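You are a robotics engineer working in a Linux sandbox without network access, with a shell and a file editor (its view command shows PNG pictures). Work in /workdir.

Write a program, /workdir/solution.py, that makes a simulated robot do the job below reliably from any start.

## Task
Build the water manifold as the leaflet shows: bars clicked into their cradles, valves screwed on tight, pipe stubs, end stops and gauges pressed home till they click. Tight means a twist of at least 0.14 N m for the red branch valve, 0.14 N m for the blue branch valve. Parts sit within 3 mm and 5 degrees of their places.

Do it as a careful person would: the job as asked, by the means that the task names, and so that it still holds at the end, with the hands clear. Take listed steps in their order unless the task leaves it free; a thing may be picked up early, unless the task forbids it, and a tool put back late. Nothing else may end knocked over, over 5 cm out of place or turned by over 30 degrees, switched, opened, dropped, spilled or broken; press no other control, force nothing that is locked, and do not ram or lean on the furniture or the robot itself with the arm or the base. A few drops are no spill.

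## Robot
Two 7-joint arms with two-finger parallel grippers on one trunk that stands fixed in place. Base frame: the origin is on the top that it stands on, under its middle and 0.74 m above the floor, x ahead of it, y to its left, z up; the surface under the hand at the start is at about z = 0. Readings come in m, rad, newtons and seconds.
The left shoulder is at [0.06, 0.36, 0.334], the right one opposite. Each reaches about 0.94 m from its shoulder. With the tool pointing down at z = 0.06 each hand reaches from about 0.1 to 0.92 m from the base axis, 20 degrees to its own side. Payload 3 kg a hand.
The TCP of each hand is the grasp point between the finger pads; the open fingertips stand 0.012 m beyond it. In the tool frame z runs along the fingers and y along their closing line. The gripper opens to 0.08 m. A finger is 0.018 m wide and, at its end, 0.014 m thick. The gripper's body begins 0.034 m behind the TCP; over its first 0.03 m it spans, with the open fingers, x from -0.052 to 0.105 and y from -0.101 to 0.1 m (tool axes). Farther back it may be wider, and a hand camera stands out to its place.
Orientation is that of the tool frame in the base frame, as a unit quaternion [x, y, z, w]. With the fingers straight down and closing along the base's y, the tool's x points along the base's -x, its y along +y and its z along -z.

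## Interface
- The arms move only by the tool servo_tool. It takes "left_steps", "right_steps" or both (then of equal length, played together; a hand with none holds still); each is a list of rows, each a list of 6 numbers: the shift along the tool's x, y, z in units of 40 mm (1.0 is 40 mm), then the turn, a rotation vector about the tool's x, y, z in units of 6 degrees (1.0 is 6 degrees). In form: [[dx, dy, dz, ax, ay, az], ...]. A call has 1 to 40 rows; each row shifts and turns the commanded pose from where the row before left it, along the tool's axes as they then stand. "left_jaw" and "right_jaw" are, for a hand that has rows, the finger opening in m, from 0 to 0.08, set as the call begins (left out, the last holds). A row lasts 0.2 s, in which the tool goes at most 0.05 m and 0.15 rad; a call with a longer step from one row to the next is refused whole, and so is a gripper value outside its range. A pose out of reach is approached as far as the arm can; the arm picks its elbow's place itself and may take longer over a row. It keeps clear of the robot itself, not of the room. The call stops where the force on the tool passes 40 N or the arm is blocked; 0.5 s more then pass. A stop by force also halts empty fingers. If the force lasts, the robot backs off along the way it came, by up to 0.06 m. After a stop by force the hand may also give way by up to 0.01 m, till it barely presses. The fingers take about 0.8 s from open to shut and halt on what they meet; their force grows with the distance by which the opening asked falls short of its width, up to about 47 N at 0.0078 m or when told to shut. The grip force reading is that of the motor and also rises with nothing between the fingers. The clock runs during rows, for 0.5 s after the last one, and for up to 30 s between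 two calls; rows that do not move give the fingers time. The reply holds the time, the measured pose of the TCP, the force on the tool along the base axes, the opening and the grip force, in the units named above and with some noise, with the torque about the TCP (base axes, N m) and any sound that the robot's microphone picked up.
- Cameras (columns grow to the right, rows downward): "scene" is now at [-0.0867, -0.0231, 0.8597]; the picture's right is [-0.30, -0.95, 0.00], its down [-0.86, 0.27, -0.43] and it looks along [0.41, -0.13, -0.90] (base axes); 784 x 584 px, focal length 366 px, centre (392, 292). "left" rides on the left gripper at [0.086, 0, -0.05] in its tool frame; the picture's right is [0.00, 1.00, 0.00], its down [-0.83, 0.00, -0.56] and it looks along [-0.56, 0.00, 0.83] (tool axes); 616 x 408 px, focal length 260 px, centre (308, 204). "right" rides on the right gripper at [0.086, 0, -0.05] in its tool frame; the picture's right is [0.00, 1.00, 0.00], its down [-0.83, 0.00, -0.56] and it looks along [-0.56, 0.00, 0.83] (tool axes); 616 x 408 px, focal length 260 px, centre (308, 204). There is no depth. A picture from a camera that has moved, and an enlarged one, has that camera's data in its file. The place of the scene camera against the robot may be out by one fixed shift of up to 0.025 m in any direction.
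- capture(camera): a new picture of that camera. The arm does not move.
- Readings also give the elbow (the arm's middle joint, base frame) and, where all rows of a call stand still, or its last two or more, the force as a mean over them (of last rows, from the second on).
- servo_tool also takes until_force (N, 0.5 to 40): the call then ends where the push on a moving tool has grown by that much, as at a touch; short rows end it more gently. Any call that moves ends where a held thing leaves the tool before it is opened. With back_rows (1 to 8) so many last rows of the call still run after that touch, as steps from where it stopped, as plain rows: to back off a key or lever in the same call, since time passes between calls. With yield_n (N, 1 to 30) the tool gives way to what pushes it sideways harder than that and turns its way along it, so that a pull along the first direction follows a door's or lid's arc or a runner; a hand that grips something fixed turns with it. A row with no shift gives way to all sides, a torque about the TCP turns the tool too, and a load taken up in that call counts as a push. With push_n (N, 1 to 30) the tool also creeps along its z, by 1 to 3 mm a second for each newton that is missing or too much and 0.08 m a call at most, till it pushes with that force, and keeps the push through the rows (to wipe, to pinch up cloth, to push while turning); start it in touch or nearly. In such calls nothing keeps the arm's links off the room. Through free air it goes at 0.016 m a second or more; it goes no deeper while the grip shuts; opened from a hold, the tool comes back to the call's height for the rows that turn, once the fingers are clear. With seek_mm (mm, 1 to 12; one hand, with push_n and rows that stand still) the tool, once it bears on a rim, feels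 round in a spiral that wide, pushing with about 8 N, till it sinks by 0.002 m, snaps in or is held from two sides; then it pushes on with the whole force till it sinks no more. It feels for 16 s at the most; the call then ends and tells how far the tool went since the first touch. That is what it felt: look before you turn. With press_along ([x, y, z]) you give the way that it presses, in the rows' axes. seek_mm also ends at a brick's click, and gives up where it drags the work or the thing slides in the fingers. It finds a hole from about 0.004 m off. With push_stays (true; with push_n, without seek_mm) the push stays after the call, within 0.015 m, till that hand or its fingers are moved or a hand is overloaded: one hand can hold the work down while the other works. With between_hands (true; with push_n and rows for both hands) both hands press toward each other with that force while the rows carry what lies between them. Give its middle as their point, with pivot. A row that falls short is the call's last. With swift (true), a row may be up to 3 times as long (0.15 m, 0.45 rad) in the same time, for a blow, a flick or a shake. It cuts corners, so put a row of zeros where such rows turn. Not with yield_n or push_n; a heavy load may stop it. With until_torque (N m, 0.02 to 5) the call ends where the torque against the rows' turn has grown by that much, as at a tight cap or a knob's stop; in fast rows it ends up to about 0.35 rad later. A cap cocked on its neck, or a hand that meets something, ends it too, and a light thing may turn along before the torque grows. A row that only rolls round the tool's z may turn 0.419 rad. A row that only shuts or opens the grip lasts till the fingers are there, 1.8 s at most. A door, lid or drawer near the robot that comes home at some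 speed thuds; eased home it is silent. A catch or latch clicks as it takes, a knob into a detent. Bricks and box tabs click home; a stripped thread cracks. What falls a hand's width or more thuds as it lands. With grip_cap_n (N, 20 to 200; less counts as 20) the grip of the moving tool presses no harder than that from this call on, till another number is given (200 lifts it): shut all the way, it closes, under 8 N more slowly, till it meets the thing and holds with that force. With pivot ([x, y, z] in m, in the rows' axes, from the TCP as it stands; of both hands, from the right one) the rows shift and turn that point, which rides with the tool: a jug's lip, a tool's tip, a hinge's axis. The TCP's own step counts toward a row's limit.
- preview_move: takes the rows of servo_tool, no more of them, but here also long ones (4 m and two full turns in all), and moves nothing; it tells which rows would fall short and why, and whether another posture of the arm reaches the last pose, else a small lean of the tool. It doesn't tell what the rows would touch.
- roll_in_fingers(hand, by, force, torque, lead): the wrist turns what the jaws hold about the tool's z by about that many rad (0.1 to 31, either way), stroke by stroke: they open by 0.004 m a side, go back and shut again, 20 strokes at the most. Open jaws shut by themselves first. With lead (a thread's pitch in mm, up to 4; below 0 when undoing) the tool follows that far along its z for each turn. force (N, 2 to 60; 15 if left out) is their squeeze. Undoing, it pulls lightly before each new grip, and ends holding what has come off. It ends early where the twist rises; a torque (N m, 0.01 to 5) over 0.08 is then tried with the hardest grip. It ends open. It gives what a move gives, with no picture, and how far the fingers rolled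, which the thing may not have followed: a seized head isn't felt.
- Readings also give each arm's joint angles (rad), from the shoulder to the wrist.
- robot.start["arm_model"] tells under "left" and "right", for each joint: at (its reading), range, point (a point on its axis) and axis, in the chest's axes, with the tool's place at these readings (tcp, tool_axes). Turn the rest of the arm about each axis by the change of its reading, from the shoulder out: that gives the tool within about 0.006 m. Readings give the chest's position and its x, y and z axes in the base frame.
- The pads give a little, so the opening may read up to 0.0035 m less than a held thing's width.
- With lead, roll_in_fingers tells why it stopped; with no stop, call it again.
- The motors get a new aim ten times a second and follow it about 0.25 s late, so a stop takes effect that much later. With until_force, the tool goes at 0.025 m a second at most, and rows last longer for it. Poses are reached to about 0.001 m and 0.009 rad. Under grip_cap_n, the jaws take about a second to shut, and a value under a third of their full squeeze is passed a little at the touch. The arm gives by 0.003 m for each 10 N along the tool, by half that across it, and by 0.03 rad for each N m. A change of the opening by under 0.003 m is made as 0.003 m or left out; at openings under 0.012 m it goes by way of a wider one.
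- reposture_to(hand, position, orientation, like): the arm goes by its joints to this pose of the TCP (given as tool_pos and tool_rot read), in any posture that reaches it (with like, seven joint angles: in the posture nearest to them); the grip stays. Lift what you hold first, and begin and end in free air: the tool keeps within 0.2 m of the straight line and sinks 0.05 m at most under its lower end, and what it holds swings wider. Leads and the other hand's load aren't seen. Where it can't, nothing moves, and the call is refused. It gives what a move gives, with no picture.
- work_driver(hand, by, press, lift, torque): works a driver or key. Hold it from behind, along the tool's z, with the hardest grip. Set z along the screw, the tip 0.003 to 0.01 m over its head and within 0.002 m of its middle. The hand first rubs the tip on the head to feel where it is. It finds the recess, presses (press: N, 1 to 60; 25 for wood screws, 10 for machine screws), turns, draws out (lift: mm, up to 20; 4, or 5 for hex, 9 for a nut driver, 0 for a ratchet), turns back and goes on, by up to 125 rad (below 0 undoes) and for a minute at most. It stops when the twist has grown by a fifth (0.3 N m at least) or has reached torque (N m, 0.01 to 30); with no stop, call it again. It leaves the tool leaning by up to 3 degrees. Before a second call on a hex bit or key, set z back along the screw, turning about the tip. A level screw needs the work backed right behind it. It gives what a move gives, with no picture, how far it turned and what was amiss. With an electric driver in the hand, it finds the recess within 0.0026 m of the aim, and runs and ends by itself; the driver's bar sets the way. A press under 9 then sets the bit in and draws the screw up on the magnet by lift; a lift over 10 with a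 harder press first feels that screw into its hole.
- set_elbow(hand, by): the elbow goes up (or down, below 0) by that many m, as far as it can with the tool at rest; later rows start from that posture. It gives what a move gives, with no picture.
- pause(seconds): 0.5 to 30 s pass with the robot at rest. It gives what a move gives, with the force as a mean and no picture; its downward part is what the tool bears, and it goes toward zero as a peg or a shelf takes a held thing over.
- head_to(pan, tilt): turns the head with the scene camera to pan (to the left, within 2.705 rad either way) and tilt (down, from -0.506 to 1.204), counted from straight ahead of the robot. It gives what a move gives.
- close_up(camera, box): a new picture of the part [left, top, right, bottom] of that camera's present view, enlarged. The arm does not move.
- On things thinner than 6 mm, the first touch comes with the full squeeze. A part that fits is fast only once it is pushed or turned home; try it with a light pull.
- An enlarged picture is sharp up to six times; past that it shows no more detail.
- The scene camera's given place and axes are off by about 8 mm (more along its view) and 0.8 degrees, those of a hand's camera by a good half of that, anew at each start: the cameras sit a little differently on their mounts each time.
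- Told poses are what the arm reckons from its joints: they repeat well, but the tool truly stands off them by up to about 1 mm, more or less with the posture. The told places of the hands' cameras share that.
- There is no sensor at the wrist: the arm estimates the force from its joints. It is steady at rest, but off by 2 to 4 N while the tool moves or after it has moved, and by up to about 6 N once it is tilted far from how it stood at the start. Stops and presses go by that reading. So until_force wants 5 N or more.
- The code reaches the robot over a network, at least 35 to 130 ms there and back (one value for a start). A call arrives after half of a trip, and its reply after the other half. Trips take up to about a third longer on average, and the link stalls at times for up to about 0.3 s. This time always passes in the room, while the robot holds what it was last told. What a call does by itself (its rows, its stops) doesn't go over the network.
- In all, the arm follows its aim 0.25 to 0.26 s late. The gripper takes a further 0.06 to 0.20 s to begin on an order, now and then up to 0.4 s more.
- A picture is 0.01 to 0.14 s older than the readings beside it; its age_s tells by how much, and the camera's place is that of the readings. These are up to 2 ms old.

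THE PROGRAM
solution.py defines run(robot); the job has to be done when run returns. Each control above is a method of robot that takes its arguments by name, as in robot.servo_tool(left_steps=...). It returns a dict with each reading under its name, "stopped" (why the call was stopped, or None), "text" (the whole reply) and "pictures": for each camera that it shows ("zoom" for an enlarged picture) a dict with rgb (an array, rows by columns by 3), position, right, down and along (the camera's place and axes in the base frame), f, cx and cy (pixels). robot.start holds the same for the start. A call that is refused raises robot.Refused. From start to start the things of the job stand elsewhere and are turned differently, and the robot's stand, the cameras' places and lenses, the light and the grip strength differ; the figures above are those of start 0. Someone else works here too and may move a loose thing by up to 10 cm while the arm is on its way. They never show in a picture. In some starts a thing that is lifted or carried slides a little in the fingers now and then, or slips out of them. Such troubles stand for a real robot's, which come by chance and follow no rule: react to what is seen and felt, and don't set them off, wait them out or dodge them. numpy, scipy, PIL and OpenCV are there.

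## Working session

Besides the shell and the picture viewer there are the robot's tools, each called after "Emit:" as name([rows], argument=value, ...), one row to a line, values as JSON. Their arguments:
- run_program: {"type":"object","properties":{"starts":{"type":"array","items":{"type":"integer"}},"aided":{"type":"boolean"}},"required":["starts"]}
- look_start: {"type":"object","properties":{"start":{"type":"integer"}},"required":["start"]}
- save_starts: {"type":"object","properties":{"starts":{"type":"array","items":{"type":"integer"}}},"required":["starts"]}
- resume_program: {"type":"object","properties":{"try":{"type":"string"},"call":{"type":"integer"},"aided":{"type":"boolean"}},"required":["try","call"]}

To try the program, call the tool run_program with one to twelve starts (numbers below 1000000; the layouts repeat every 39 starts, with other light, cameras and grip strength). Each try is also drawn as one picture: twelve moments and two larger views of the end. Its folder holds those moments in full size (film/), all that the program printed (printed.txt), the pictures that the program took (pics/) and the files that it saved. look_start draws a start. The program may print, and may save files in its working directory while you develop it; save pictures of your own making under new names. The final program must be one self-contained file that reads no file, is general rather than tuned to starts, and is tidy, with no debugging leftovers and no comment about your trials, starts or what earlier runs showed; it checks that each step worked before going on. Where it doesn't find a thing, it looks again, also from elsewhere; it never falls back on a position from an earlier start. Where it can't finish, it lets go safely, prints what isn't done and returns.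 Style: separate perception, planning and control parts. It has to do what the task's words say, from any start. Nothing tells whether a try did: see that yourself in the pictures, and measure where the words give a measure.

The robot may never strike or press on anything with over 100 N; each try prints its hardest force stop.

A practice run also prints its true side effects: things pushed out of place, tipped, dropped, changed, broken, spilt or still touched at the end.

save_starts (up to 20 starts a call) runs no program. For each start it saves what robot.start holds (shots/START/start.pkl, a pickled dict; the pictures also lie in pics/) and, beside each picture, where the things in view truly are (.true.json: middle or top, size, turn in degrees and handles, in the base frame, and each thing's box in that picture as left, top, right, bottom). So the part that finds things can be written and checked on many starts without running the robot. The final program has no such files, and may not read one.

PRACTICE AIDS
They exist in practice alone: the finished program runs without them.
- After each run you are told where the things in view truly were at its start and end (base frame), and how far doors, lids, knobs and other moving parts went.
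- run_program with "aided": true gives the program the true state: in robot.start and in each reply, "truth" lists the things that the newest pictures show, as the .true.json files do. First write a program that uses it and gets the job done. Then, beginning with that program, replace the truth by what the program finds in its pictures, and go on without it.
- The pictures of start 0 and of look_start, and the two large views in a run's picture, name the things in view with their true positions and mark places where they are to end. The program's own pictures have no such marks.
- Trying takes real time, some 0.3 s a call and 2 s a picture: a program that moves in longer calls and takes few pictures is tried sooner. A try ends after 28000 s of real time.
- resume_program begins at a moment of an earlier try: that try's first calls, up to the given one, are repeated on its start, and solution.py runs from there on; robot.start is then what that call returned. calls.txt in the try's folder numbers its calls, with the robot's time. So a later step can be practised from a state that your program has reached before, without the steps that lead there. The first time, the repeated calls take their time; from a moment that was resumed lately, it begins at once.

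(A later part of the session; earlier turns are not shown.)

```bash
cd /workdir && for s in 2 10 13 21; do echo == $s; cut -c1-200 runs/032_start$s/log.txt | grep -v -e '^.*hold 0' -e 'approach' -e 'took w' -e 'PLAN' -e 'turning' -e 'POP ' -e UNDO -e 'aim part' | head -60; done
```

```text
== 2
 102.7 #104 survey 22 missing {} board [315.3, -100.7, -0.3] [([-3.0, 2.0, 1.1], [-0.3, -0.2, 0.1]), ([-3.9, -1.0, 5.3], [-0.4, 0.1, 0.5])]
 202.1 #151     servo stopped in row 3 (right hand): touch heard None pos [582.2, -574.3, 50.0] F [1.0, 0.5, -1.2] w 0.0199
 205.9 #153     servo stopped in row 1 (right hand): touch heard None pos [582.9, -573.9, 50.0] F [2.1, 1.2, -2.0] w 0.0199
 257.9 #194   on: above 5.7 F [-1.2, -2.0, 15.0]
 282.0 #211   SHUFFLE [-0.5, -5.5, 5.8]
 298.3 #223     servo e tool passed its limit at 40 N (the readings are from after the stop) heard None pos [361.2, -109.2, 37.6] F [-1.7, 0.3, 2.4] w 0.028
 302.5 #226     servo e tool passed its limit at 40 N (the readings are from after the stop) heard None pos [361.5, -109.2, 35.0] F [-0.2, 1.7, -4.1] w 0.028
 303.4 #226   press False F [1.0, -0.0, -1.0] zero [-1.0, 2.0, -3.0]
 305.0 #227   release at home+ [-0.6, -5.8, -3.7] [0.3, -0.4, -0.1]
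 308.0 #229 PRESS_HOME blue bar
 308.0 #230     servo e tool passed its limit at 40 N (the readings are from after the stop) heard None pos [362.1, -108.9, 79.0] F [-1.7, 0.7, 2.1] w 0.0
 333.0 #247   press False F [-1.0, -2.0, 34.0] zero [0.0, 2.0, 2.0]
 333.0 #248     servo e tool passed its limit at 42 N (the readings are from after the stop) heard None pos [362.5, -100.5, 78.5] F [-0.4, 2.2, 2.5] w 0.0
 335.8 #249 PRESS_HOME blue bar
 358.0 #265   press False F [-0.0, -1.0, 35.0] zero [-0.0, 2.0, 1.0]
 358.0 #266     servo e tool passed its limit at 44 N (the readings are from after the stop) heard None pos [362.6, -99.9, 78.7] F [0.3, 1.5, 1.9] w 0.0
 360.8 #267 PRESS_HOME blue bar
 381.6 #282   press False F [-3.0, -3.0, 34.0] zero [-0.0, 2.0, 1.0]
 381.6 #283     servo e tool passed its limit at 41 N (the readings are from after the stop) heard None pos [362.6, -100.7, 78.5] F [1.4, 3.0, 0.1] w 0.0
 382.6 #284     servo e tool passed its limit at 40 N (the readings are from after the stop) heard None pos [362.6, -100.7, 78.4] F [0.7, 1.0, 1.2] w 0.0
 389.0 #287 END ['blue bar', 'blue valve', 'blue valve', 'blue valve'] real 603 cpu 58
== 10
  90.2 #91 survey 22 missing {} board [315.8, -249.0, -0.6] [([1.6, 6.0, -3.6], [0.4, 0.1, -0.1]), ([-2.2, -7.7, -5.5], [-0.2, 0.4, 0.0])]
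 158.2 #119     servo stopped in row 3 (right hand): touch heard None pos [173.6, -788.5, 47.4] F [-1.0, 0.1, -3.0] w 0.0197
 216.1 #163   on: above 4.7 F [-3.4, 2.7, 8.4]
 224.4 #169   SHUFFLE [-0.4, 1.5, 3.6]
 225.7 #171     servo None heard snap pos [361.8, -251.5, 38.5] F [-5.8, -1.7, 12.6] w 0.0281
 227.1 #171   press True F [-0.0, -3.0, 9.0] zero [-1.0, 0.0, -4.0]
 227.1 #171   release at home+ [-0.7, 0.8, 0.1] [-0.0, -0.2, -0.2]
 278.1 #202   update new [('blue valve', [213.9, -785.2, 29.1], np.float64(1.0))] gone [('blue valve', [213.8, -785.5, 29.1])]
 317.8 #234   on: above 6.1 F [-6.2, -3.6, 13.2]
 317.8 #234   press True F [-6.0, -4.0, 13.0] zero [-0.0, 1.0, 2.0]
 319.2 #235   release at home+ [-0.8, -0.8, 6.1] [-0.1, -0.4, -0.0]
 322.1 #237 SCREW blue valve [362.9, -329.0, 47.7]
 346.8 #255   valve 0.36 [-0.9, 0.9, 3.6] [-0.0, -0.0, 1.0]
 346.8 #255 SETBACK left the blue valve is not on its stud w 0.0357
 348.5 #256 LOOK_OVER [362.4, -328.5, 159.2]
 369.7 #270 SCREW blue valve [362.9, -329.0, 47.7]
 394.2 #287   valve 0.37 [-0.7, 1.0, 3.9] [-0.0, -0.0, 1.0]
 394.2 #287 SETBACK left the blue valve is not on its stud w 0.0357
 396.0 #288 LOOK_OVER [363.7, -328.3, 160.0]
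 413.3 #301 SCREW blue valve [362.9, -329.0, 47.7]
 438.9 #318   valve 0.36 [-0.8, 0.8, 3.7] [-0.0, 0.0, 1.1]
 438.9 #318 SETBACK left the blue valve is not on its stud w 0.0357
 440.6 #319 LOOK_OVER [362.7, -328.9, 159.6]
 586.4 #415   on: above 6.1 F [-8.8, -2.4, 9.7]
 586.4 #415   press True F [-9.0, -2.0, 10.0] zero [-2.0, 0.0, 1.0]
 587.8 #416   release at home+ [-0.6, -0.3, 6.2] [-0.3, 0.4, 0.4]
 590.5 #418 SCREW blue valve [363.1, -249.0, 47.4]
 609.8 #433   valve 0.34 [-0.6, 0.6, 3.8] [0.0, -0.0, -1.0]
 609.8 #433 SETBACK left the blue valve is not on its stud w 0.0357
 611.6 #434 LOOK_OVER [363.2, -248.4, 159.7]
 625.6 #446 SCREW blue valve [363.1, -249.0, 47.4]
 645.7 #461   valve 0.33 [-0.8, 0.7, 3.6] [-0.0, 0.0, -1.2]
 645.7 #461 SETBACK left the blue valve is not on its stud w 0.0357
 647.4 #462 LOOK_OVER [362.7, -249.1, 160.0]
 660.3 #473 SCREW blue valve [363.1, -249.0, 47.4]
 681.5 #488   valve 0.32 [-0.7, 0.6, 3.5] [-0.0, -0.0, -1.4]
 681.5 #488 SETBACK left the blue valve is not on its stud w 0.0357
 683.2 #489 LOOK_OVER [362.8, -248.9, 159.5]
 774.0 #554   update new [('gauge', [182.8, -760.7, 20.0], np.float64(-1.0))] gone []
 812.3 #583   on: above 6.6 F [-6.4, -2.4, 14.6]
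 812.3 #583   press True F [-6.0, -2.0, 15.0] zero [-0.0, 0.0, 2.0]
 813.7 #584   release at home+ [0.0, 0.5, 6.6] [-0.1, -0.0, -0.1]
 816.5 #586 SCREW blue valve [363.2, -169.0, 47.2]
 824.8 #596   valve 0.66 [1.3, 0.5, 4.5] [-0.0, 0.0, -0.2]
 936.1 #680   screwed True
 939.8 #682 END ['blue valve', 'blue valve'] real 1098 cpu 112
== 13
 132.9 #125 survey 22 missing {} board [315.3, -251.7, 0.4] [([-2.4, 1.1, -10.3], [0.2, -0.0, 0.0]), ([-2.4, 0.8, -5.7], [-0.4, 0.1, -0.1])]
 240.0 #171 REFUSED reposture_to it found no way there; nothing moved
 244.9 #175     repos stopped (right hand): the held thing left the tool heard None pos [467.7, -836.7, 66.3] F [0.8, -1.4, -0.8] w 0.0
 246.6 #175 SETBACK right the right arm was stopped: stopped (right hand): the held thing left the tool; the commanded pose is now the measured one w 0.0
 248.8 #176 LOOK_OVER [467.7, -836.7, 66.3]
 253.5 #183   update new [('blue bar', [413.2, -854.7, 14.0], np.float64(0.0))] gone []
 268.1 #191     servo e tool passed its limit at 40 N (the readings are from after the stop) heard None pos [410.8, -831.9, 30.8] F [-1.8, 0.2, 2.5] w 0.0329
 272.2 #193     servo stopped in row 1 (right hand): touch heard None pos [411.2, -831.6, 30.8] F [-0.9, 0.4, 2.5] w 0.0329
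 273.3 #193 SETBACK right something is in the way to the blue bar w 0.0329
 274.7 #194 LOOK_OVER [411.2, -831.6, 30.8]
 380.5 #276   on: above 5.4 F [-4.1, 0.2, 6.4]
 398.5 #289   SHUFFLE [-0.8, 3.0, 5.0]
 405.7 #295     servo None heard snap pos [362.5, -249.1, 37.0] F [-1.0, -1.2, 12.9] w 0.0281
 407.3 #295   press True F [-1.0, 0.0, 16.0] zero [1.0, -2.0, -5.0]
 410.0 #297   release at home+ [-0.7, 4.9, -4.6] [-0.1, -0.3, -0.1]
 460.1 #334   update new [('end stop', [361.7, -732.1, 12.4], np.float64(0.0))] gone []
 493.6 #360   on: above 7.9 F [-4.3, 0.8, 15.3]
 493.6 #360   press True F [-4.0, 1.0, 15.0] zero [2.0, -1.0, -0.0]
 496.4 #362   release at home+ [-0.7, -0.1, 7.9] [0.2, -0.5, -0.4]
 499.1 #364 SCREW blue valve [362.6, -331.9, 48.2]
 524.9 #383   valve -0.78 [-0.1, 0.2, 2.0] [0.0, -0.0, 173.7]
 524.9 #383 SETBACK left the blue valve is not on its stud w 0.0358
 526.7 #384 LOOK_OVER [362.2, -331.7, 160.2]
 546.3 #398 SCREW blue valve [362.6, -331.9, 48.2]
 573.6 #415   valve -0.77 [-0.0, 0.0, 2.1] [0.0, 0.0, -55.0]
 573.6 #415 SETBACK left the blue valve is not on its stud w 0.0358
 575.4 #416 LOOK_OVER [362.3, -332.1, 160.4]
 593.3 #429 SCREW blue valve [362.6, -331.9, 48.2]
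 618.7 #446   valve -0.78 [-0.2, 0.2, 1.7] [-0.0, -0.0, 176.3]
 618.7 #446 SETBACK left the blue valve is not on its stud w 0.0358
 621.2 #447 LOOK_OVER [362.7, -331.3, 160.3]
 713.8 #514   on: above 8.1 F [-2.6, -0.5, 8.2]
 713.8 #514   press True F [-3.0, -0.0, 8.0] zero [2.0, -1.0, -1.0]
 715.1 #515   release at home+ [0.2, -0.2, 8.1] [0.1, 0.0, 0.0]
 718.1 #517 SCREW blue valve [362.6, -251.9, 48.5]
 737.5 #532   valve -0.67 [-0.0, -0.1, 1.6] [0.0, -0.0, 120.4]
 737.5 #532 SETBACK left the blue valve is not on its stud w 0.0358
 740.0 #533 LOOK_OVER [363.0, -251.3, 161.1]
 754.2 #545 SCREW blue valve [362.6, -251.9, 48.5]
 775.5 #560   valve -0.67 [-0.1, 0.2, 2.1] [0.0, -0.0, -146.6]
 775.5 #560 SETBACK left the blue valve is not on its stud w 0.0358
 777.2 #561 LOOK_OVER [362.8, -252.2, 160.5]
 790.2 #572 SCREW blue valve [362.6, -251.9, 48.5]
 810.7 #587   valve -0.66 [-0.1, -0.0, 1.3] [0.0, -0.0, 116.0]
 810.7 #587 SETBACK left the blue valve is not on its stud w 0.0358
 812.5 #588 LOOK_OVER [362.7, -252.6, 160.7]
 887.0 #638   POSTURE OFF right [-0.63, -0.02, -0.07, 2.63, -0.07, 0.53, 0.05] [-1.0, -0.02, 0.29, 2.63, -0.05, 0.54, 0.04]
 910.5 #658   on: above 7.2 F [-4.2, -2.4, 12.0]
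 910.5 #658   press True F [-4.0, -2.0, 12.0] zero [2.0, 0.0, -0.0]
 911.8 #659   release at home+ [0.5, -0.0, 7.2] [-0.0, 0.1, 0.1]
 915.0 #661 SCREW blue valve [362.6, -171.9, 48.8]
 922.3 #671   valve -0.49 [0.3, -0.2, 2.4] [0.0, 0.0, 150.9]
 922.3 #671 SETBACK right the blue valve is not on its stud w 0.0374
 924.1 #672 LOOK_OVER [362.5, -172.4, 161.0]
 930.3 #679 SCREW blue valve [362.6, -171.9, 48.8]
 941.5 #690   valve -0.48 [0.1, -0.0, 2.2] [0.0, -0.0, 152.4]
 941.5 #690 SETBACK right the blue valve is not on its stud w 0.036
 943.5 #691 LOOK_OVER [362.2, -172.1, 161.4]
 950.0 #698 SCREW blue valve [362.6, -171.9, 48.8]
 961.9 #709   valve -0.49 [0.1, 0.0, 2.0] [0.0, -0.0, 149.3]
== 21
  83.0 #84 survey 22 missing {} board [314.2, 249.5, 1.0] [([3.1, -1.2, 0.8], [0.4, 0.3, 0.0]), ([-0.7, -4.4, -7.9], [0.1, 0.4, 0.2])]
 156.8 #119   on: above 4.3 F [0.1, 3.3, 8.5]
 166.6 #126   SHUFFLE [-0.5, 3.2, 3.3]
 182.1 #138     servo None heard snap pos [362.5, 250.8, 38.4] F [-1.2, -1.0, 20.0] w 0.028
 183.5 #138   press True F [-2.0, -3.0, 24.0] zero [0.0, 2.0, -6.0]
 187.9 #141   release at home+ [-0.3, 2.3, -0.5] [0.1, -0.4, -0.1]
 249.6 #177     servo stopped in row 3 (left hand): touch heard None pos [193.4, 821.8, 63.0] F [-1.7, 2.5, 1.3] w 0.0242
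 253.4 #179     servo stopped in row 1 (left hand): touch heard None pos [192.4, 822.6, 62.4] F [-0.6, 2.4, 0.6] w 0.0242
 303.8 #217     servo  row 3 (left hand): it sank and bears again, or is held from two sides heard pop pos [363.2, 169.5, 109.2] F [-0.5, 1.5, 0.5] w 0.0245
 306.5 #217   SEEK left 4.3 [-0.7, 0.1, 4.3]
 306.5 #217   on: above 4.3 F [0.6, 1.1, 8.0]
 321.9 #228   press False F [-2.0, 3.0, 36.0] zero [-0.0, 0.0, -1.0]
 327.9 #232   release at home+ [-1.4, 0.7, 1.6] [-0.5, -0.0, -0.0]
 327.9 #233     servo None heard snap pos [362.5, 170.2, 106.4] F [0.2, 1.6, 0.5] w 0.0374
 330.9 #234 SCREW blue valve [361.5, 169.6, 49.2]
 338.7 #244   valve 0.51 [-1.4, -0.1, 7.5] [-0.0, -0.0, 2.7]
 456.8 #331   screwed True
 490.1 #353     servo stopped in row 3 (left hand): touch heard None pos [184.6, -19.8, 60.9] F [0.0, -0.2, 1.2] w 0.0243
 528.0 #374   update new [('gauge', [205.7, 7.8, 20.0], np.float64(-1.0))] gone []
 570.1 #405     servo row 3 (right hand): it sank and bears again, or is held from two sides heard None pos [360.8, 249.9, 110.9] F [-0.9, 2.1, 0.5] w 0.0229
 572.2 #405   SEEK left 5.0 [-0.3, -0.1, 5.0]
 572.2 #405   on: above 5.0 F [-1.0, -1.9, 7.0]
 572.2 #405   press True F [-1.0, -2.0, 7.0] zero [-1.0, 2.0, -1.0]
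 572.2 #405   release at home+ [-0.3, -0.1, 5.0] [-0.7, -0.8, -0.2]
 574.6 #407 SCREW blue valve [361.5, 249.6, 49.0]
 583.4 #417   valve 0.57 [0.1, -0.2, 6.3] [-0.0, 0.0, -13.0]
 697.4 #502   screwed True
 729.7 #523     servo stopped in row 3 (right hand): touch heard None pos [517.8, -322.1, 16.7] F [-0.8, 2.1, 0.4] w 0.0578
 750.3 #536   update new [('end stop', [511.6, -298.4, 12.5], np.float64(1.0))] gone [('blue valve', [526.5, -318.8, 14.0])]
 750.3 #536 LOOK_OVER [526.5, -318.8, 14.0]
 758.2 #543   update new [('blue valve', [524.8, -318.0, 14.0], np.float64(0.0))] gone [('end stop', [512.0, -302.4, 12.5])]
 768.3 #548   update new [] gone [('blue valve', [525.9, -319.1, 14.0])]
 768.3 #548 LOOK_OVER [525.9, -319.1, 14.0]
 776.4 #555   update new [('blue valve', [524.9, -318.0, 14.0], np.float64(0.0))] gone []
 787.0 #560   update new [] gone [('blue valve', [525.7, -319.1, 14.0])]
 787.0 #560 LOOK_OVER [525.7, -319.1, 14.0]
 794.8 #567   update new [('blue valve', [525.1, -317.7, 14.0], np.float64(0.0))] gone []
 804.9 #572   update new [] gone [('blue valve', [525.5, -319.1, 14.0])]
 804.9 #572 LOOK_OVER [525.5, -319.1, 14.0]
 812.5 #579   update new [('blue valve', [525.2, -318.0, 14.0], np.float64(0.0))] gone []
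 822.7 #584   update new [('end stop', [510.1, -298.2, 12.5], np.float64(1.0))] gone [('blue valve', [526.2, -319.0, 14.0])]
 822.7 #584 LOOK_OVER [526.2, -319.0, 14.0]
 830.3 #591   update new [('blue valve', [525.0, -318.1, 14.0], np.float64(0.0))] gone [('end stop', [511.8, -302.1, 12.5])]
 840.6 #596   update new [('end stop', [510.9, -298.9, 12.5], np.float64(1.0))] gone [('blue valve', [525.2, -319.2, 14.0])]
 840.6 #596 LOOK_OVER [525.2, -319.2, 14.0]
 848.2 #603   update new [('blue valve', [524.7, -318.1, 14.0], np.float64(0.0))] gone [('end stop', [511.7, -302.7, 12.5])]
 858.1 #608   update new [] gone [('blue valve', [526.0, -319.3, 14.0])]
 858.1 #608 LOOK_OVER [526.0, -319.3, 14.0]
 865.7 #615   update new [('blue valve', [524.6, -318.0, 14.0], np.float64(0.0))] gone []
 875.5 #620   update new [] gone [('blue valve', [525.6, -319.0, 14.0])]
 875.5 #620 LOOK_OVER [525.6, -319.0, 14.0]
 883.4 #627   update new [('blue valve', [524.7, -317.9, 14.0], np.float64(0.0))] gone []
 893.3 #632   update new [('end stop', [521.7, -310.0, 12.4], np.float64(0.0))] gone [('blue valve', [525.5, -319.3, 14.0])]
 893.3 #632 LOOK_OVER [525.5, -319.3, 14.0]
 900.8 #639   update new [('blue valve', [524.9, -317.8, 14.0], np.float64(0.0))] gone [('end stop', [520.8, -313.9, 12.4])]
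 910.2 #644   update new [] gone [('blue valve', [526.1, -319.4, 14.0])]
 910.2 #644 LOOK_OVER [526.1, -319.4, 14.0]
 918.2 #651   update new [('blue valve', [524.7, -317.8, 14.0], np.float64(0.0))] gone []
 928.1 #656   update new [('end stop', [510.6, -298.9, 12.5], np.float64(1.0))] gone [('blue valve', [525.2, -319.1, 14.0])]
 928.1 #656 LOOK_OVER [525.2, -319.1, 14.0]
```

```bash
cd /workdir && grep -h ' valve 0\.' runs/032_start*/log.txt | awk '{print $4}' | sort -n | tr '\n' ' '; echo; grep -h 'POP' runs/032_start*/log.txt | sed -E 's/\[.*(\([^)]*\))\]/\1/' | cut -c1-140; ls runs/032_start1/pics | tail -5
```

```text
0.19 0.31 0.32 0.32 0.33 0.34 0.34 0.35 0.36 0.36 0.37 0.39 0.42 0.47 0.48 0.51 0.53 0.54 0.54 0.54 0.55 0.56 0.56 0.56 0.57 0.57 0.58 0.59 0.59 0.60 0.60 0.60 0.60 0.60 0.61 0.61 0.61 0.62 0.62 0.62 0.62 0.62 0.62 0.62 0.62 0.62 0.63 0.63 0.63 0.63 0.63 0.64 0.64 0.64 0.64 0.64 0.65 0.65 0.65 0.65 0.65 0.65 0.65 0.65 0.65 0.65 0.66 0.66 0.66 0.66 0.66 0.66 0.66 0.66 0.66 0.66 0.66 0.66 0.66 0.67 0.67 0.67 0.67 0.67 0.67 0.67 0.68 0.68 0.70 0.70 
 997.9 #760 POP along False (0.3, 15.2) after return 0 after release 0
1044.1 #797 POP across False (0.2, 10.6) after return 0 after release 0
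1091.2 #834 POP -across False (0.1, 9.8) after return 0 after release 0
1136.0 #869 POP up False (0.2, 23.2) after return 0 after release 0
1283.4 #900 POP along False (0.2, 13.6) after return 0 after release 0
1333.6 #938 POP across False (0.2, 12.1) after return 0 after release 0
1383.8 #976 POP -across False (0.2, 12.3) after return 0 after release 0
1433.2 #1013 POP up False (0.2, 23.9) after return 0 after release 0
1150.7 #877 POP along False (0.3, 15.3) after return 0 after release 0
1196.9 #914 POP across False (0.1, 11.1) after return 0 after release 0
1243.3 #951 POP -across False (0.2, 12.7) after return 0 after release 0
1290.2 #988 POP up False (0.6, 21.6) after return 0 after release 0
1408.2 #976 POP along False (0.1, 16.8) after return 0 after release 0
1457.4 #1013 POP across False (0.5, 9.3) after return 0 after release 0
1506.6 #1050 POP -across False (0.1, 10.8) after return 0 after release 0
1555.0 #1086 POP up False (0.5, 22.6) after return 0 after release 0
1334.9 #958 POP along False (0.2, 22.5) after return 0 after release 0
1381.8 #995 POP across False (0.1, 7.0) after return 0 after release 0
1428.3 #1032 POP -across False (0.2, 8.6) after return 0 after release 0
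1475.3 #1069 POP up False (0.7, 23.2) after return 0 after release 0
1164.3 #907 POP along False (1.0, 18.6) after return 0 after release 0
1210.3 #944 POP across False (0.5, 9.6) after return 0 after release 0
1256.6 #981 POP -across False (0.2, 8.9) after return 0 after release 0
1303.4 #1018 POP up False (1.5, 20.6) after return 0 after release 0
1202.2 #887 POP along True (2.0, 8.7) after return -1 after release -1
1286.4 #951 POP across False (1.6, 6.0) after return 0 after release 0
1334.1 #988 POP -across False (2.1, 5.7) after return 0 after release 0
1381.3 #1025 POP up False (6.2, 10.1) after return 0 after release 0
708_zoom.png
712_right.json
712_right.png
713_zoom.json
713_zoom.png
```

```bash
cd /workdir && cat dev/common.py dev/mont.py; cat src/20_view.py src/24_fit.py
```

```text
import sys,glob,json,pickle,time,os
sys.path.insert(0,'/workdir/dev')
from mont import mont,lab
for _f in sorted(glob.glob('/workdir/src/*.py')): exec(compile(open(_f).read(),_f,'exec'))
def loadpic(f):
    f=f.rsplit('.',1)[0] if f.endswith(('.png','.json')) else f
    d=json.load(open(f+'.json'))
    d={k:(np.array(v) if isinstance(v,list) else v) for k,v in d.items()}
    d['rgb']=np.ascontiguousarray(cv2.imread(f+'.png')[...,::-1]);return d
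PAL=np.array([[60,90,60],[110,150,190],[0,220,255],[0,0,255],[255,60,0],[255,255,255],[110,110,110],[255,0,255]],float)
def showclass(v): return (np.moveaxis(v.share,0,-1)/255@PAL[:7]).clip(0,255).astype('u1')
def overlay(v,things,im=None,others=None,col=(0,255,0),k=1):
    im=np.ascontiguousarray(v.rgb[...,::-1]) if im is None else im
    if k!=1 and im.shape[1]==v.size[0]: im=cv2.resize(im,None,fx=k,fy=k,interpolation=cv2.INTER_CUBIC)
    for t in things:
        P,n,i=outline(v,t,others or things,count=900)
        for u in (v.project(P)+.5)*k-.5: im[int(round(u[1])),int(round(u[0]))]=col
    return im
def wire(v,things,im=None,col=(255,0,255),k=1):
    im=np.ascontiguousarray(v.rgb[...,::-1]) if im is None else im
    if k!=1 and im.shape[1]==v.size[0]: im=cv2.resize(im,None,fx=k,fy=k,interpolation=cv2.INTER_CUBIC)
    for t in things:
        for s in t.shape.solids:
            c=carry(t.pose,s.corners)
            if v.local(c)[:,2].min()<0.005: continue
            u=cv2.convexHull(((v.project(c)+.5)*k-.5).astype('f4'))
            cv2.polylines(im,[(u*16).astype('i4')],True,col,1,cv2.LINE_AA,4)
    return im
def load_survey(d):
    D=pickle.load(open(d+'/survey.pkl','rb'))
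    shots={h:[[Shot(dict(p,rgb=cv2.imdecode(p['rgb'],1)),o,b) for p,o,b in l] for l in D['shots'][h]] for h in HANDS}
    cams={}
    for h in HANDS:
        c=Camera.__new__(Camera);c.on_tool=D['on_tool'][h];c.mount=np.eye(4);c.cast=0.;cams[h]=c
    return D,shots,cams
def truth_of(s):
    out=[]
    for f in glob.glob('/workdir/shots/%d/pics/*.true.json'%(s%39)):
        for t in json.load(open(f))['things']:
            if not any(u['name']==t['name'] and np.linalg.norm(np.subtract(u['centre'],t['centre']))<0.005 for u in out): out.append(t)
    return out
def kind_of(name):
    w=name.split();return {'bar':'bar','valve':'valve','stub':w[0]+' stub','stop':'end stop','gauge':'gauge','holder':'rack'}.get(w[-1])
def draw(things,k=500):
    im=np.zeros((int(.95*k),int(1.9*k),3),'u1');f=lambda p:np.c_[(0.95-p[:,1])*k,(0.82-p[:,0])*k]
    for t in things:
        for s in t.shape.solids:
            cv2.polylines(im,[(cv2.convexHull(f(carry(t.pose,s.corners)).astype('f4'))*16).astype('i4')],True,PAL[s.colour].tolist(),1,cv2.LINE_AA,4)
    return im
def load_scene(f,s):
    start=pickle.load(open('/workdir/shots/%d/start.pkl'%(s%39),'rb'));arms={h:Arm(start,h) for h in HANDS}
    sc=Scene([a.foot for a in arms.values()]);sc.unseen=[]
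    for t in [Thing(*t) for t in pickle.load(open(f,'rb'))]:
        if t.kind=='board': sc.set_board(t)
        elif t.kind=='leaflet': sc.fixed.append(t)
        elif t.kind not in('mast','arm foot'): sc.loose.append(t)
    return arms,sc
np.set_printoptions(precision=3,suppress=True,linewidth=200)
def picture_of(d,nums):
    fs=sorted(glob.glob(d+'/pics/*.png'),key=lambda f:int(f.split('/')[-1].split('_')[0]))[3:];ps=[loadpic(fs[n]) for n in nums]
    if len(ps)==4: return {**ps[0],'rgb':np.vstack([np.hstack([ps[0]['rgb'],ps[1]['rgb']]),np.hstack([ps[2]['rgb'],ps[3]['rgb']])])}
    return ps[0]
def view_of(d,spec):
    nums,mount,cast,fingers,balls=spec;v=View(picture_of(d,nums),mount,cast);v.mask_robot(fingers,balls);return v
def crop(v,im,p,r=.06,n=300):
    u=v.project(p);h=max(int(r*v.f/v.local(p)[2]),10)
    M=np.array([[n/2/h,0,n/2-u[0]*n/2/h],[0,n/2/h,n/2-u[1]*n/2/h]]);return cv2.warpAffine(im,M,(n,n),flags=cv2.INTER_CUBIC)
def dumps(d):
    out=[];f=open(d+'/dump.pkl','rb')
    while 1:
        try: out.append(pickle.load(f))
        except Exception: return out
PARKED=PARKS[0]
import cv2,numpy as np,sys
def mont(ims,cols,w=None):
    if w: ims=[cv2.resize(i,(w,int(i.shape[0]*w/i.shape[1])),interpolation=cv2.INTER_AREA if w<i.shape[1] else cv2.INTER_CUBIC) for i in ims]
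    H=max(i.shape[0] for i in ims);W=max(i.shape[1] for i in ims)
    rows=(len(ims)+cols-1)//cols
    o=np.zeros((rows*H,cols*W,3),np.uint8)
    for k,i in enumerate(ims):
        o[k//cols*H:k//cols*H+i.shape[0],k%cols*W:k%cols*W+i.shape[1]]=i
    return o
def lab(im,t):
    im=im.copy();cv2.putText(im,str(t),(4,18),0,0.6,(0,0,0),4);cv2.putText(im,str(t),(4,18),0,0.6,(0,255,255),1);return im
if __name__=='__main__':
    out,cols,w=sys.argv[1],int(sys.argv[2]),int(sys.argv[3])
    cv2.imwrite(out,mont([lab(cv2.imread(f),f.split('/')[-1][:-4]) for f in sys.argv[4:]],cols,w or None))


# ======================================================================================
# Perception: pictures
# ======================================================================================

def soft(x):
    return np.clip(0.5 + x, 0, 1)


def chroma(rgb):
    """Log ratios of red and blue to green, and the smoothed picture."""
    smooth = cv2.GaussianBlur(rgb.astype(np.float32), (0, 0), 0.8)
    log = np.log(smooth + 6)
    return log[..., 0] - log[..., 1], log[..., 2] - log[..., 1], smooth


def colour_cast(pictures):
    """How much greener than usual a camera shows the bench top."""
    found = []
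    for picture in pictures:
        r, b, _ = chroma(picture["rgb"])
        green = -r - 0.6 * b
        found.append(green[(green > 0.085) & (r < 0.0) & (np.abs(b + 0.08) < 0.15)])
    found = np.concatenate(found)
    return float(np.median(found)) - 0.155 if len(found) > 2000 else 0.0


def classify(rgb, cast):
    """The share of each colour class in each pixel; glare may be brass as well as wood."""
    r, b, smooth = chroma(rgb)
    r, b, level = r + 0.6 * cast, b + 0.66 * cast, smooth.mean(-1) + 6
    glare = soft((smooth[..., :2].min(-1) - 228) / 20)
    share = np.zeros((7,) + r.shape, np.float32)
    rest = np.ones_like(r)
    for colour, evidence in ((RED, (r + 0.3 * b - 0.32) / 0.16), (BLUE, (b - 0.5 * r - 0.36) / 0.2),
                             (BRASS, (0.5 * r - b - 0.45 * np.maximum(r, 0) - 0.43) / 0.1),
                             (BENCH, (-r - 0.6 * b - 0.07 - 0.4 * glare) / 0.06), (WOOD, (r - b - 0.2) / 0.1)):
        share[colour] = rest * soft(evidence)
        rest = rest - share[colour]
    share[BRASS] += glare * share[WOOD]
    small = [cv2.resize(m, None, fx=0.125, fy=0.125, interpolation=cv2.INTER_AREA)
             for m in (share[BENCH] * level, share[BENCH])]
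    lit, weight = (cv2.GaussianBlur(m, (0, 0), len(m) / 8) + 0.02 * m.mean() for m in small)
    bench = cv2.resize((lit + 0.01) / (weight + 1e-4), r.shape[::-1])
    share[WHITE] = rest * np.maximum(soft((level / bench - 1.2) / 0.4), glare)
    share[GREY] = rest - share[WHITE]
    return share


class View:
    """A picture with its camera; `mount` corrects the camera's told pose."""

    def __init__(self, picture, mount=np.eye(4), cast=0.0):
        axes = np.array([picture["right"], picture["down"], picture["along"]]).T
        self.told = frame(Rotation.from_matrix(axes).as_matrix(), picture["position"])
        self.pose = self.told @ mount
        self.f, self.centre = picture["f"], np.array([picture["cx"], picture["cy"]]) - 0.5
        self.rgb = picture["rgb"]
        self.share = (255 * classify(self.rgb, cast)).clip(0, 255).round().astype(np.uint8)
        self.size = np.array(self.rgb.shape[1::-1])
        self.screen = np.full(self.rgb.shape[:2], np.inf, np.float32)

    @property
    def eye(self):
        return self.pose[:3, 3]

    def local(self, points):
        return (np.asarray(points) - self.eye) @ self.pose[:3, :3]

    def project(self, points):
        p = self.local(points)
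        return p[..., :2] / np.maximum(p[..., 2:], 0.005) * self.f + self.centre

    def rays(self, pixels):
        xy = (np.asarray(pixels) - self.centre) / self.f
        return unit(np.concatenate([xy, np.ones_like(xy[..., :1])], -1) @ self.pose[:3, :3].T)

    def contains(self, pixels, border=0):
        return ((pixels >= border) & (pixels <= self.size - 1 - border)).all(-1)

    def mask_robot(self, fingers, balls):
        """Notes where the hand's own fingers and other parts of the robot hide the room."""
        self.screen[:] = np.inf
        depths = self.local(balls[:, :3])[:, 2]
        for k in np.argsort(-depths):
            if depths[k] > balls[k, 3] + 0.02:
                cv2.circle(self.screen, self.project(balls[k, :3]).astype(int).tolist(),
                           int(balls[k, 3] * self.f / depths[k]), float(np.linalg.norm(balls[k, :3] - self.eye)), -1)
        for corners in fingers:
            ring = cv2.convexHull(self.project(corners).astype(np.int32))
            cv2.fillConvexPoly(self.screen, ring, 0.0)
            cv2.polylines(self.screen, [ring], True, 0.0, int(0.03 * self.f))

    def shows(self, points, border=0):
        """Whether points lie in the picture with nothing of the robot before them."""
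        pixels = self.project(points)
        u, v = np.moveaxis(np.clip(pixels.round(), 0, self.size - 1).astype(int), -1, 0)
        return self.contains(pixels, border) & (self.screen[v, u] > np.linalg.norm(points - self.eye, axis=-1))

    def steep(self, points):
        """Whether the camera looks down on points steeply enough to tell where they lie."""
        return unit(self.eye - points)[..., 2] > 0.4

    def sample(self, pixels):
        """Colour shares at an array (n x m x 2) of pixel places."""
        where = np.ascontiguousarray(pixels, np.float32)
        return np.stack([cv2.remap(layer, where, None, cv2.INTER_LINEAR, borderMode=cv2.BORDER_REPLICATE)
                         for layer in self.share], -1) / np.float32(255)

    def trace(self, pixels, things):
        """What each pixel meets first: distance, index of the thing (-1: none), solid, colour."""
        rays = self.rays(pixels)
        depth = np.full(len(rays), np.inf)
        owner, solid = np.full((2, len(rays)), -1)
        colour = np.full(len(rays), BENCH)
        for k, thing in enumerate(things):
            to_middle = thing.middle - self.eye
            near = np.flatnonzero(to_middle @ to_middle - (rays @ to_middle) ** 2 < thing.shape.radius ** 2)
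            if len(near):
                t = thing.shape.hit(carry(inverse(thing.pose), self.eye), rays[near] @ thing.pose[:3, :3])
                first = t.min(1) < depth[near]
                near, t = near[first], t[first]
                depth[near], owner[near], solid[near] = t.min(1), k, t.argmin(1)
                colour[near] = thing.shape.colours[solid[near]]
        return depth, owner, solid, colour


# ======================================================================================
# Perception: fitting shapes to the colour edges of pictures
# ======================================================================================

FROM_AFAR = np.array([12, 8, 5, 3, 1.5, 0.8]) * MM  # how far off borders are sought, round by round


def outline(view, thing, others, count=260):
    """Visible colour borders of a thing: points, their normals in the picture, inner colours."""
    starts, ends, solids = [], [], []
    for k, solid in enumerate(thing.shape.solids):
        corners = carry(thing.pose, solid.corners)
        if solid.colour != ANY and view.local(corners)[:, 2].min() > 0.01:
            ring = corners[cv2.convexHull(view.project(corners).astype(np.float32), returnPoints=False)[:, 0]]
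            starts.append(ring), ends.append(np.roll(ring, -1, 0)), solids.append(np.full(len(ring), k))
    if not starts:
        return np.zeros((0, 3)), np.zeros((0, 2)), np.zeros(0, int)
    starts, ends, solids = np.concatenate(starts), np.concatenate(ends), np.concatenate(solids)
    step = view.project(ends) - view.project(starts)
    length = np.linalg.norm(step, axis=1) + 1e-9
    total = np.cumsum(length)
    along = np.arange(1, total[-1], max(total[-1] / (2 * count), 2.0))
    edge = np.searchsorted(total, along)
    points = ends[edge] - (ends - starts)[edge] * ((total[edge] - along) / length[edge])[:, None]
    normals = unit(step[edge, ::-1] * [1, -1])
    pixels = view.project(points)
    keep = view.shows(points, 4)
    points, normals, pixels, solids = points[keep], normals[keep], pixels[keep], solids[edge][keep]
    things = [thing] + [o for o in others if o is not thing]
    n = len(points)
    depth, owner, solid, colour = view.trace(
        np.concatenate([pixels - 0.7 * normals, pixels + 0.7 * normals, pixels + 3 * normals]), things)
    inner, outer, beyond = colour[:n], colour[n:2 * n], colour[2 * n:]
    covered = (owner[n:2 * n] > 0) & (depth[n:2 * n] < depth[:n] - 2 * MM)
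    keep = (owner[:n] == 0) & (solid[:n] == solids) & (inner != outer) & (inner != beyond) & ~covered
    return points[keep], normals[keep], inner[keep]


def edge_offsets(view, points, normals, inner, reach):
    """How far along its normal each border really lies (pixels), and how clear it is (0..1)."""
    span = max(reach * view.f / np.median(view.local(points)[:, 2]), 3.0)
    steps = np.linspace(-1.25 * span, 1.25 * span, 2 * int(min(1.25 * span, 30) + 1) + 1)
    profile = view.sample(view.project(points)[:, None] + steps[:, None] * normals[:, None])
    profile = np.take_along_axis(profile, inner[:, None, None], 2)[..., 0]
    fall = profile[:, :-1] - profile[:, 1:]
    places = (steps[:-1] + steps[1:]) / 2
    wide = cv2.boxFilter(fall, -1, (5, 1), normalize=False, borderType=cv2.BORDER_CONSTANT)
    best = (wide * (1 - 0.5 * (places / span) ** 2)).argmax(1)
    window = np.maximum(fall, 0) * (np.abs(np.arange(len(places)) - best[:, None]) <= 3) + 1e-9
    return (window * places).sum(1) / window.sum(1), wide[np.arange(len(best)), best].clip(0, 1)


def edge_terms(view, thing, others, reach):
    """Least-squares terms of a thing's borders: misfit (m), weight, and its slope in a base twist."""
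    points, normals, inner = outline(view, thing, others)
    if len(points) < 6:
        return np.zeros(0), np.zeros(0), np.zeros((0, 6))
    offsets, clear = edge_offsets(view, points, normals, inner, reach)
    p = view.local(points)
    misfit = offsets * p[:, 2] / view.f
    across = np.c_[normals, -(normals * p[:, :2]).sum(1) / p[:, 2]] @ view.pose[:3, :3].T
    scale = max(0.35 * reach, 0.8 * np.median(p[:, 2]) / view.f)
    weight = soft((clear - 0.4) / 0.4) / (1 + (misfit / scale) ** 2) ** 2
    return misfit, weight, np.c_[across, np.cross(points, across)]


def twist_basis(anchor):
    """Matrix that turns a twist in the anchor's frame into a twist in the base frame."""
    R, p = anchor[:3, :3], anchor[:3, 3]
    return np.block([[R, np.cross(p, R.T).T], [np.zeros((3, 3)), R]])


def fit(thing, views, others, anchor, spread, reaches=(6 * MM, 3 * MM, 1.5 * MM, 0.8 * MM)):
    """Moves a thing till its borders lie on those of the pictures; gives the share that does.

    `spread` tells how far it is expected to shift along and turn about the anchor's axes.
    """
    start, spread = thing.pose, np.r_[spread, 0.4 * MM]  # the last unknown lets all borders swell alike
    state, support = np.zeros(7), 0.0
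    for reach in reaches:
        for _ in range(2):
            terms = [edge_terms(view, thing, others, reach) for view in views]
            misfit, weight, slope = (np.concatenate(t) for t in zip(*terms))
            if len(misfit) < 6:
                return 0.0
            basis = twist_basis(anchor @ frame(p=state[:3]))
            J = np.c_[slope @ basis, np.ones(len(misfit))] * spread
            w = weight / (0.25 * reach) ** 2 * min(1.0, 40 / len(misfit))
            scaled = np.divide(state, spread, out=np.zeros(7), where=spread > 0)
            state += spread * np.linalg.solve(J.T @ (J * w[:, None]) + np.eye(7), J.T @ (w * (misfit - state[6])) - scaled)
            thing.pose = anchor @ twist(state[:6]) @ inverse(anchor) @ start
            support = float((weight > 0.03).mean())
    return support


def fit_on_bench(thing, views, others, reaches=(6 * MM, 3 * MM, 1.5 * MM)):
    """Fits a thing that can only slide and turn on a level surface."""
    round_ = thing.kind in ROUND and abs(thing.axis[2]) > 0.99
    spread = (0.01, 0.01, 0, 0, 0, 0 if round_ else 0.2)
    return fit(thing, views, others, frame(p=thing.middle), spread, reaches)


def fit_freely(thing, views, others):
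    """Fits a thing that may lie anyhow to views from several sides."""
    return fit(thing, views, others, frame(p=thing.middle), (0.01, 0.01, 0.01, 0.3, 0.3, 0.3), FROM_AFAR)


def fit_in_hand(thing, tool, width, views, others):
    """Fits a held thing, which may have slid or turned between the pads; gives the share of borders found."""
    closing = tool[:3, 1]
    along = unit(np.cross(np.cross(closing, thing.axis if abs(thing.axis @ closing) < 0.7 else tool[:3, 2]), closing))
    anchor = frame(np.c_[np.cross(closing, along), closing, along], tool[:3, 3])
    swivels = thing.kind == "valve" or (thing.kind == "bar" and width < BAR_TOP - 4 * MM)
    roll, start = 0.15 if swivels else 0.01 * (thing.kind == "bar"), thing.pose
    best = fit(thing, views, others, anchor, (2 * MM, 1 * MM, 0.2 * MM, 0.002, 0.004, roll))
    for turn in np.array([0, 15, -15] if swivels else [0]) * DEG:
        slipped = Thing(thing.kind, thing.colour, spin(along, turn, tool[:3, 3]) @ start)
        support = fit(slipped, views, others, anchor, (4 * MM, 1 * MM, 5 * MM, 0.01, 0.15, roll), FROM_AFAR)
        if support > best + 0.05:
            thing.pose, best = slipped.pose, support
    return best


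def calibrate(views, board, others):
    """The correction of a hand camera's mount that makes its views agree on the board."""
    spread = np.array([6 * MM] * 3 + [0.01] * 3 + [0.02, 0.02, 0.5 * MM, 0.001, 0.001, 0.05])
    start, state = board.pose, np.zeros(12)
    for reach in np.repeat((12 * MM, 6 * MM, 3 * MM, 1.5 * MM, 1 * MM), 2):
        H, g = np.eye(12), -state / spread
        for view in views:
            view.pose = view.told @ twist(state[:6])
            misfit, weight, slope = edge_terms(view, board, others, reach)
            J = np.c_[-slope @ twist_basis(view.pose), slope @ twist_basis(board.pose)] * spread
            w = weight / (0.25 * reach) ** 2 * 40 / max(len(misfit), 40)
            H, g = H + J.T @ (J * w[:, None]), g + J.T @ (w * misfit)
        state = state + spread * np.linalg.solve(H, g)
        board.pose = start @ twist(state[6:])
    return twist(state[:6])


# How well a seen colour (column) bears out an expected one (row).
LIKENESS = np.array([[1, -1, -1, -1, -1, -1, 0],
                     [-1, 1, 0, 0, 0, 0, 0],
                     [-1, 0, 1, -0.7, -1, -0.3, -0.2],
                     [-1, 0, -0.7, 1, -1, -0.5, -0.3],
                     [-1, -1, -1, -1, 1, -0.5, -0.3],
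                     [-1, -1, -1, -1, -1, 1, 0.2],
                     [0, 0, 0, 0, 0, 0, 0],
                     [0, 0, 0, 0, 0, 0, 0]], np.float32)
TELLING = np.array([0, 1, 1, 2.5, 2.5, 1, 0, 0], np.float32)  # the weight of each colour


def agreement(thing, views, others):
    """How well the pictures bear a thing out (-1..1), and how much of it they show (m2, share).

    Where another thing of the same colour stands behind it, a picture tells nothing.
    """
    others, points = without(others, thing), thing.points[::5]
    score = area = shown = 0.0
    for view in views:
        pixels = view.project(np.r_[points, carry(thing.pose, thing.shape.corners)])
        in_frame = (view.contains(pixels[:len(points)]) & (view.local(points)[:, 2] > 0.01)).mean()
        if in_frame < 0.05:
            continue
        low, high = np.maximum(pixels.min(0), 0), np.minimum(pixels.max(0), view.size - 1)
        step = np.sqrt(np.prod(high - low) / 900)
        grid = np.stack(np.meshgrid(*(np.arange(a, b, step) for a, b in zip(low, high))), -1).reshape(-1, 2)
        depth, _, _, colour = view.trace(grid, [thing])
        on = TELLING[colour] > 0
        grid, depth, colour = grid[on], depth[on], colour[on]
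        other_depth, _, _, other_colour = view.trace(grid, others)
        seen = view.shows(view.eye + view.rays(grid) * depth[:, None]) & (depth < other_depth)
        telling = seen & (colour != other_colour)
        if telling.any():
            weight = (TELLING[colour] * (step * depth / view.f) ** 2)[telling]
            likeness = (view.sample(grid[None, telling])[0] * LIKENESS[colour[telling]]).sum(1).clip(-1, 1)
            score, area, shown = score + weight @ likeness, area + weight.sum(), max(shown, in_frame * seen.mean())
    return score / max(area, 1e-9), area, shown
```

```bash
cd /workdir && ls runs/032_start13 | tr '\n' ' '; ls runs/032_start13/pics | grep -E '^(3[5-8][0-9])' | grep png | tr '\n' ' '; echo; grep -n -E 'hold|aim' runs/032_start13/log.txt | head -30; head -5 runs/032_start13/calls.txt
```

```text
calls.pkl calls.txt dump.pkl film film.png log.txt o0146_hold.jpg o0170_hold.jpg o0183_upd.jpg o0218_hold.jpg o0227_hold.jpg o0254_hold.jpg o0262_hold.jpg o0266_hold.jpg o0323_hold.jpg o0334_upd.jpg o0347_hold.jpg o0351_hold.jpg o0477_hold.jpg o0502_hold.jpg o0506_hold.jpg o0620_hold.jpg o0645_hold.jpg o0649_hold.jpg pics printed.txt scene.pkl scene_last.pkl solution.py 362_right.png 363_zoom.png 369_right.png 374_right.png 387_right.png 388_zoom.png 
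4: 189.5 #146   hold 0.81 [-3.5, -0.3, 2.7] [-2.8, -1.6, -0.7]
7: 234.9 #170   hold 0.76 [-1.2, -1.0, 3.2] [-0.3, -0.7, -0.5]
22: 306.1 #218   hold 0.29 [0.9, -0.4, 5.2] [-0.4, 11.0, 0.2]
24: 317.0 #227   hold 0.33 [0.7, 0.7, 0.8] [0.5, 0.0, -0.4]
29: 353.9 #254   hold 0.83 [-3.9, -1.2, 3.2] [-0.0, -0.2, -0.1]
31: 362.0 #262   hold 0.83 [1.9, 0.5, -0.0] [0.0, -0.1, -0.0]
32: 362.0 #262   aim part-nominal [1.1, -2.7, -0.0] tool [362.9, -256.6, 41.7]
33: 365.6 #266   hold 0.84 [-0.1, 0.1, -0.0] [0.0, -0.0, -0.1]
34: 365.6 #266   aim part-nominal [1.2, -0.1, -0.0] tool [363.2, -254.0, 41.6]
43: 446.0 #323   hold 0.86 [1.2, -1.6, 2.1] [3.2, -0.1, -1.8]
48: 476.7 #347   hold 0.82 [-3.7, -1.2, 4.3] [-0.2, -0.1, -0.2]
49: 476.7 #347   aim part-nominal [-0.2, 0.3, -0.0] tool [358.5, -330.9, 109.6]
50: 479.9 #351   hold 0.84 [-0.0, -0.3, 0.1] [-0.0, -0.1, -0.4]
51: 479.9 #351   aim part-nominal [-0.2, 0.1, -0.0] tool [358.4, -330.9, 109.6]
73: 665.5 #477   hold 0.58 [-2.5, 0.3, 2.3] [7.3, 1.3, 6.2]
77: 698.4 #502   hold 0.78 [-3.0, -1.2, 3.8] [-0.4, -1.2, -1.1]
78: 698.4 #502   aim part-nominal [-0.4, 0.9, -0.0] tool [358.9, -251.2, 109.4]
79: 701.7 #506   hold 0.82 [0.1, -0.4, 0.1] [-0.0, 0.0, 0.1]
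80: 701.7 #506   aim part-nominal [-0.4, 0.7, -0.0] tool [358.9, -250.9, 109.5]
102: 858.0 #620   hold 0.80 [-3.3, -0.7, 3.2] [18.3, 5.0, 14.4]
107: 893.6 #645   hold 0.77 [-2.2, -1.5, 4.1] [-0.3, -0.5, -0.5]
108: 893.6 #645   aim part-nominal [-0.8, 0.8, -0.0] tool [359.7, -169.7, 109.9]
109: 896.9 #649   hold 0.78 [-0.4, 0.1, -0.0] [-0.0, -0.0, 0.4]
110: 896.9 #649   aim part-nominal [-0.6, 0.8, -0.0] tool [359.4, -169.9, 109.9]
1 1.3 s reposture_to
2 2.8 s reposture_to
3 4.7 s reposture_to
4 5.8 s pause
5 5.8 s close_up
```

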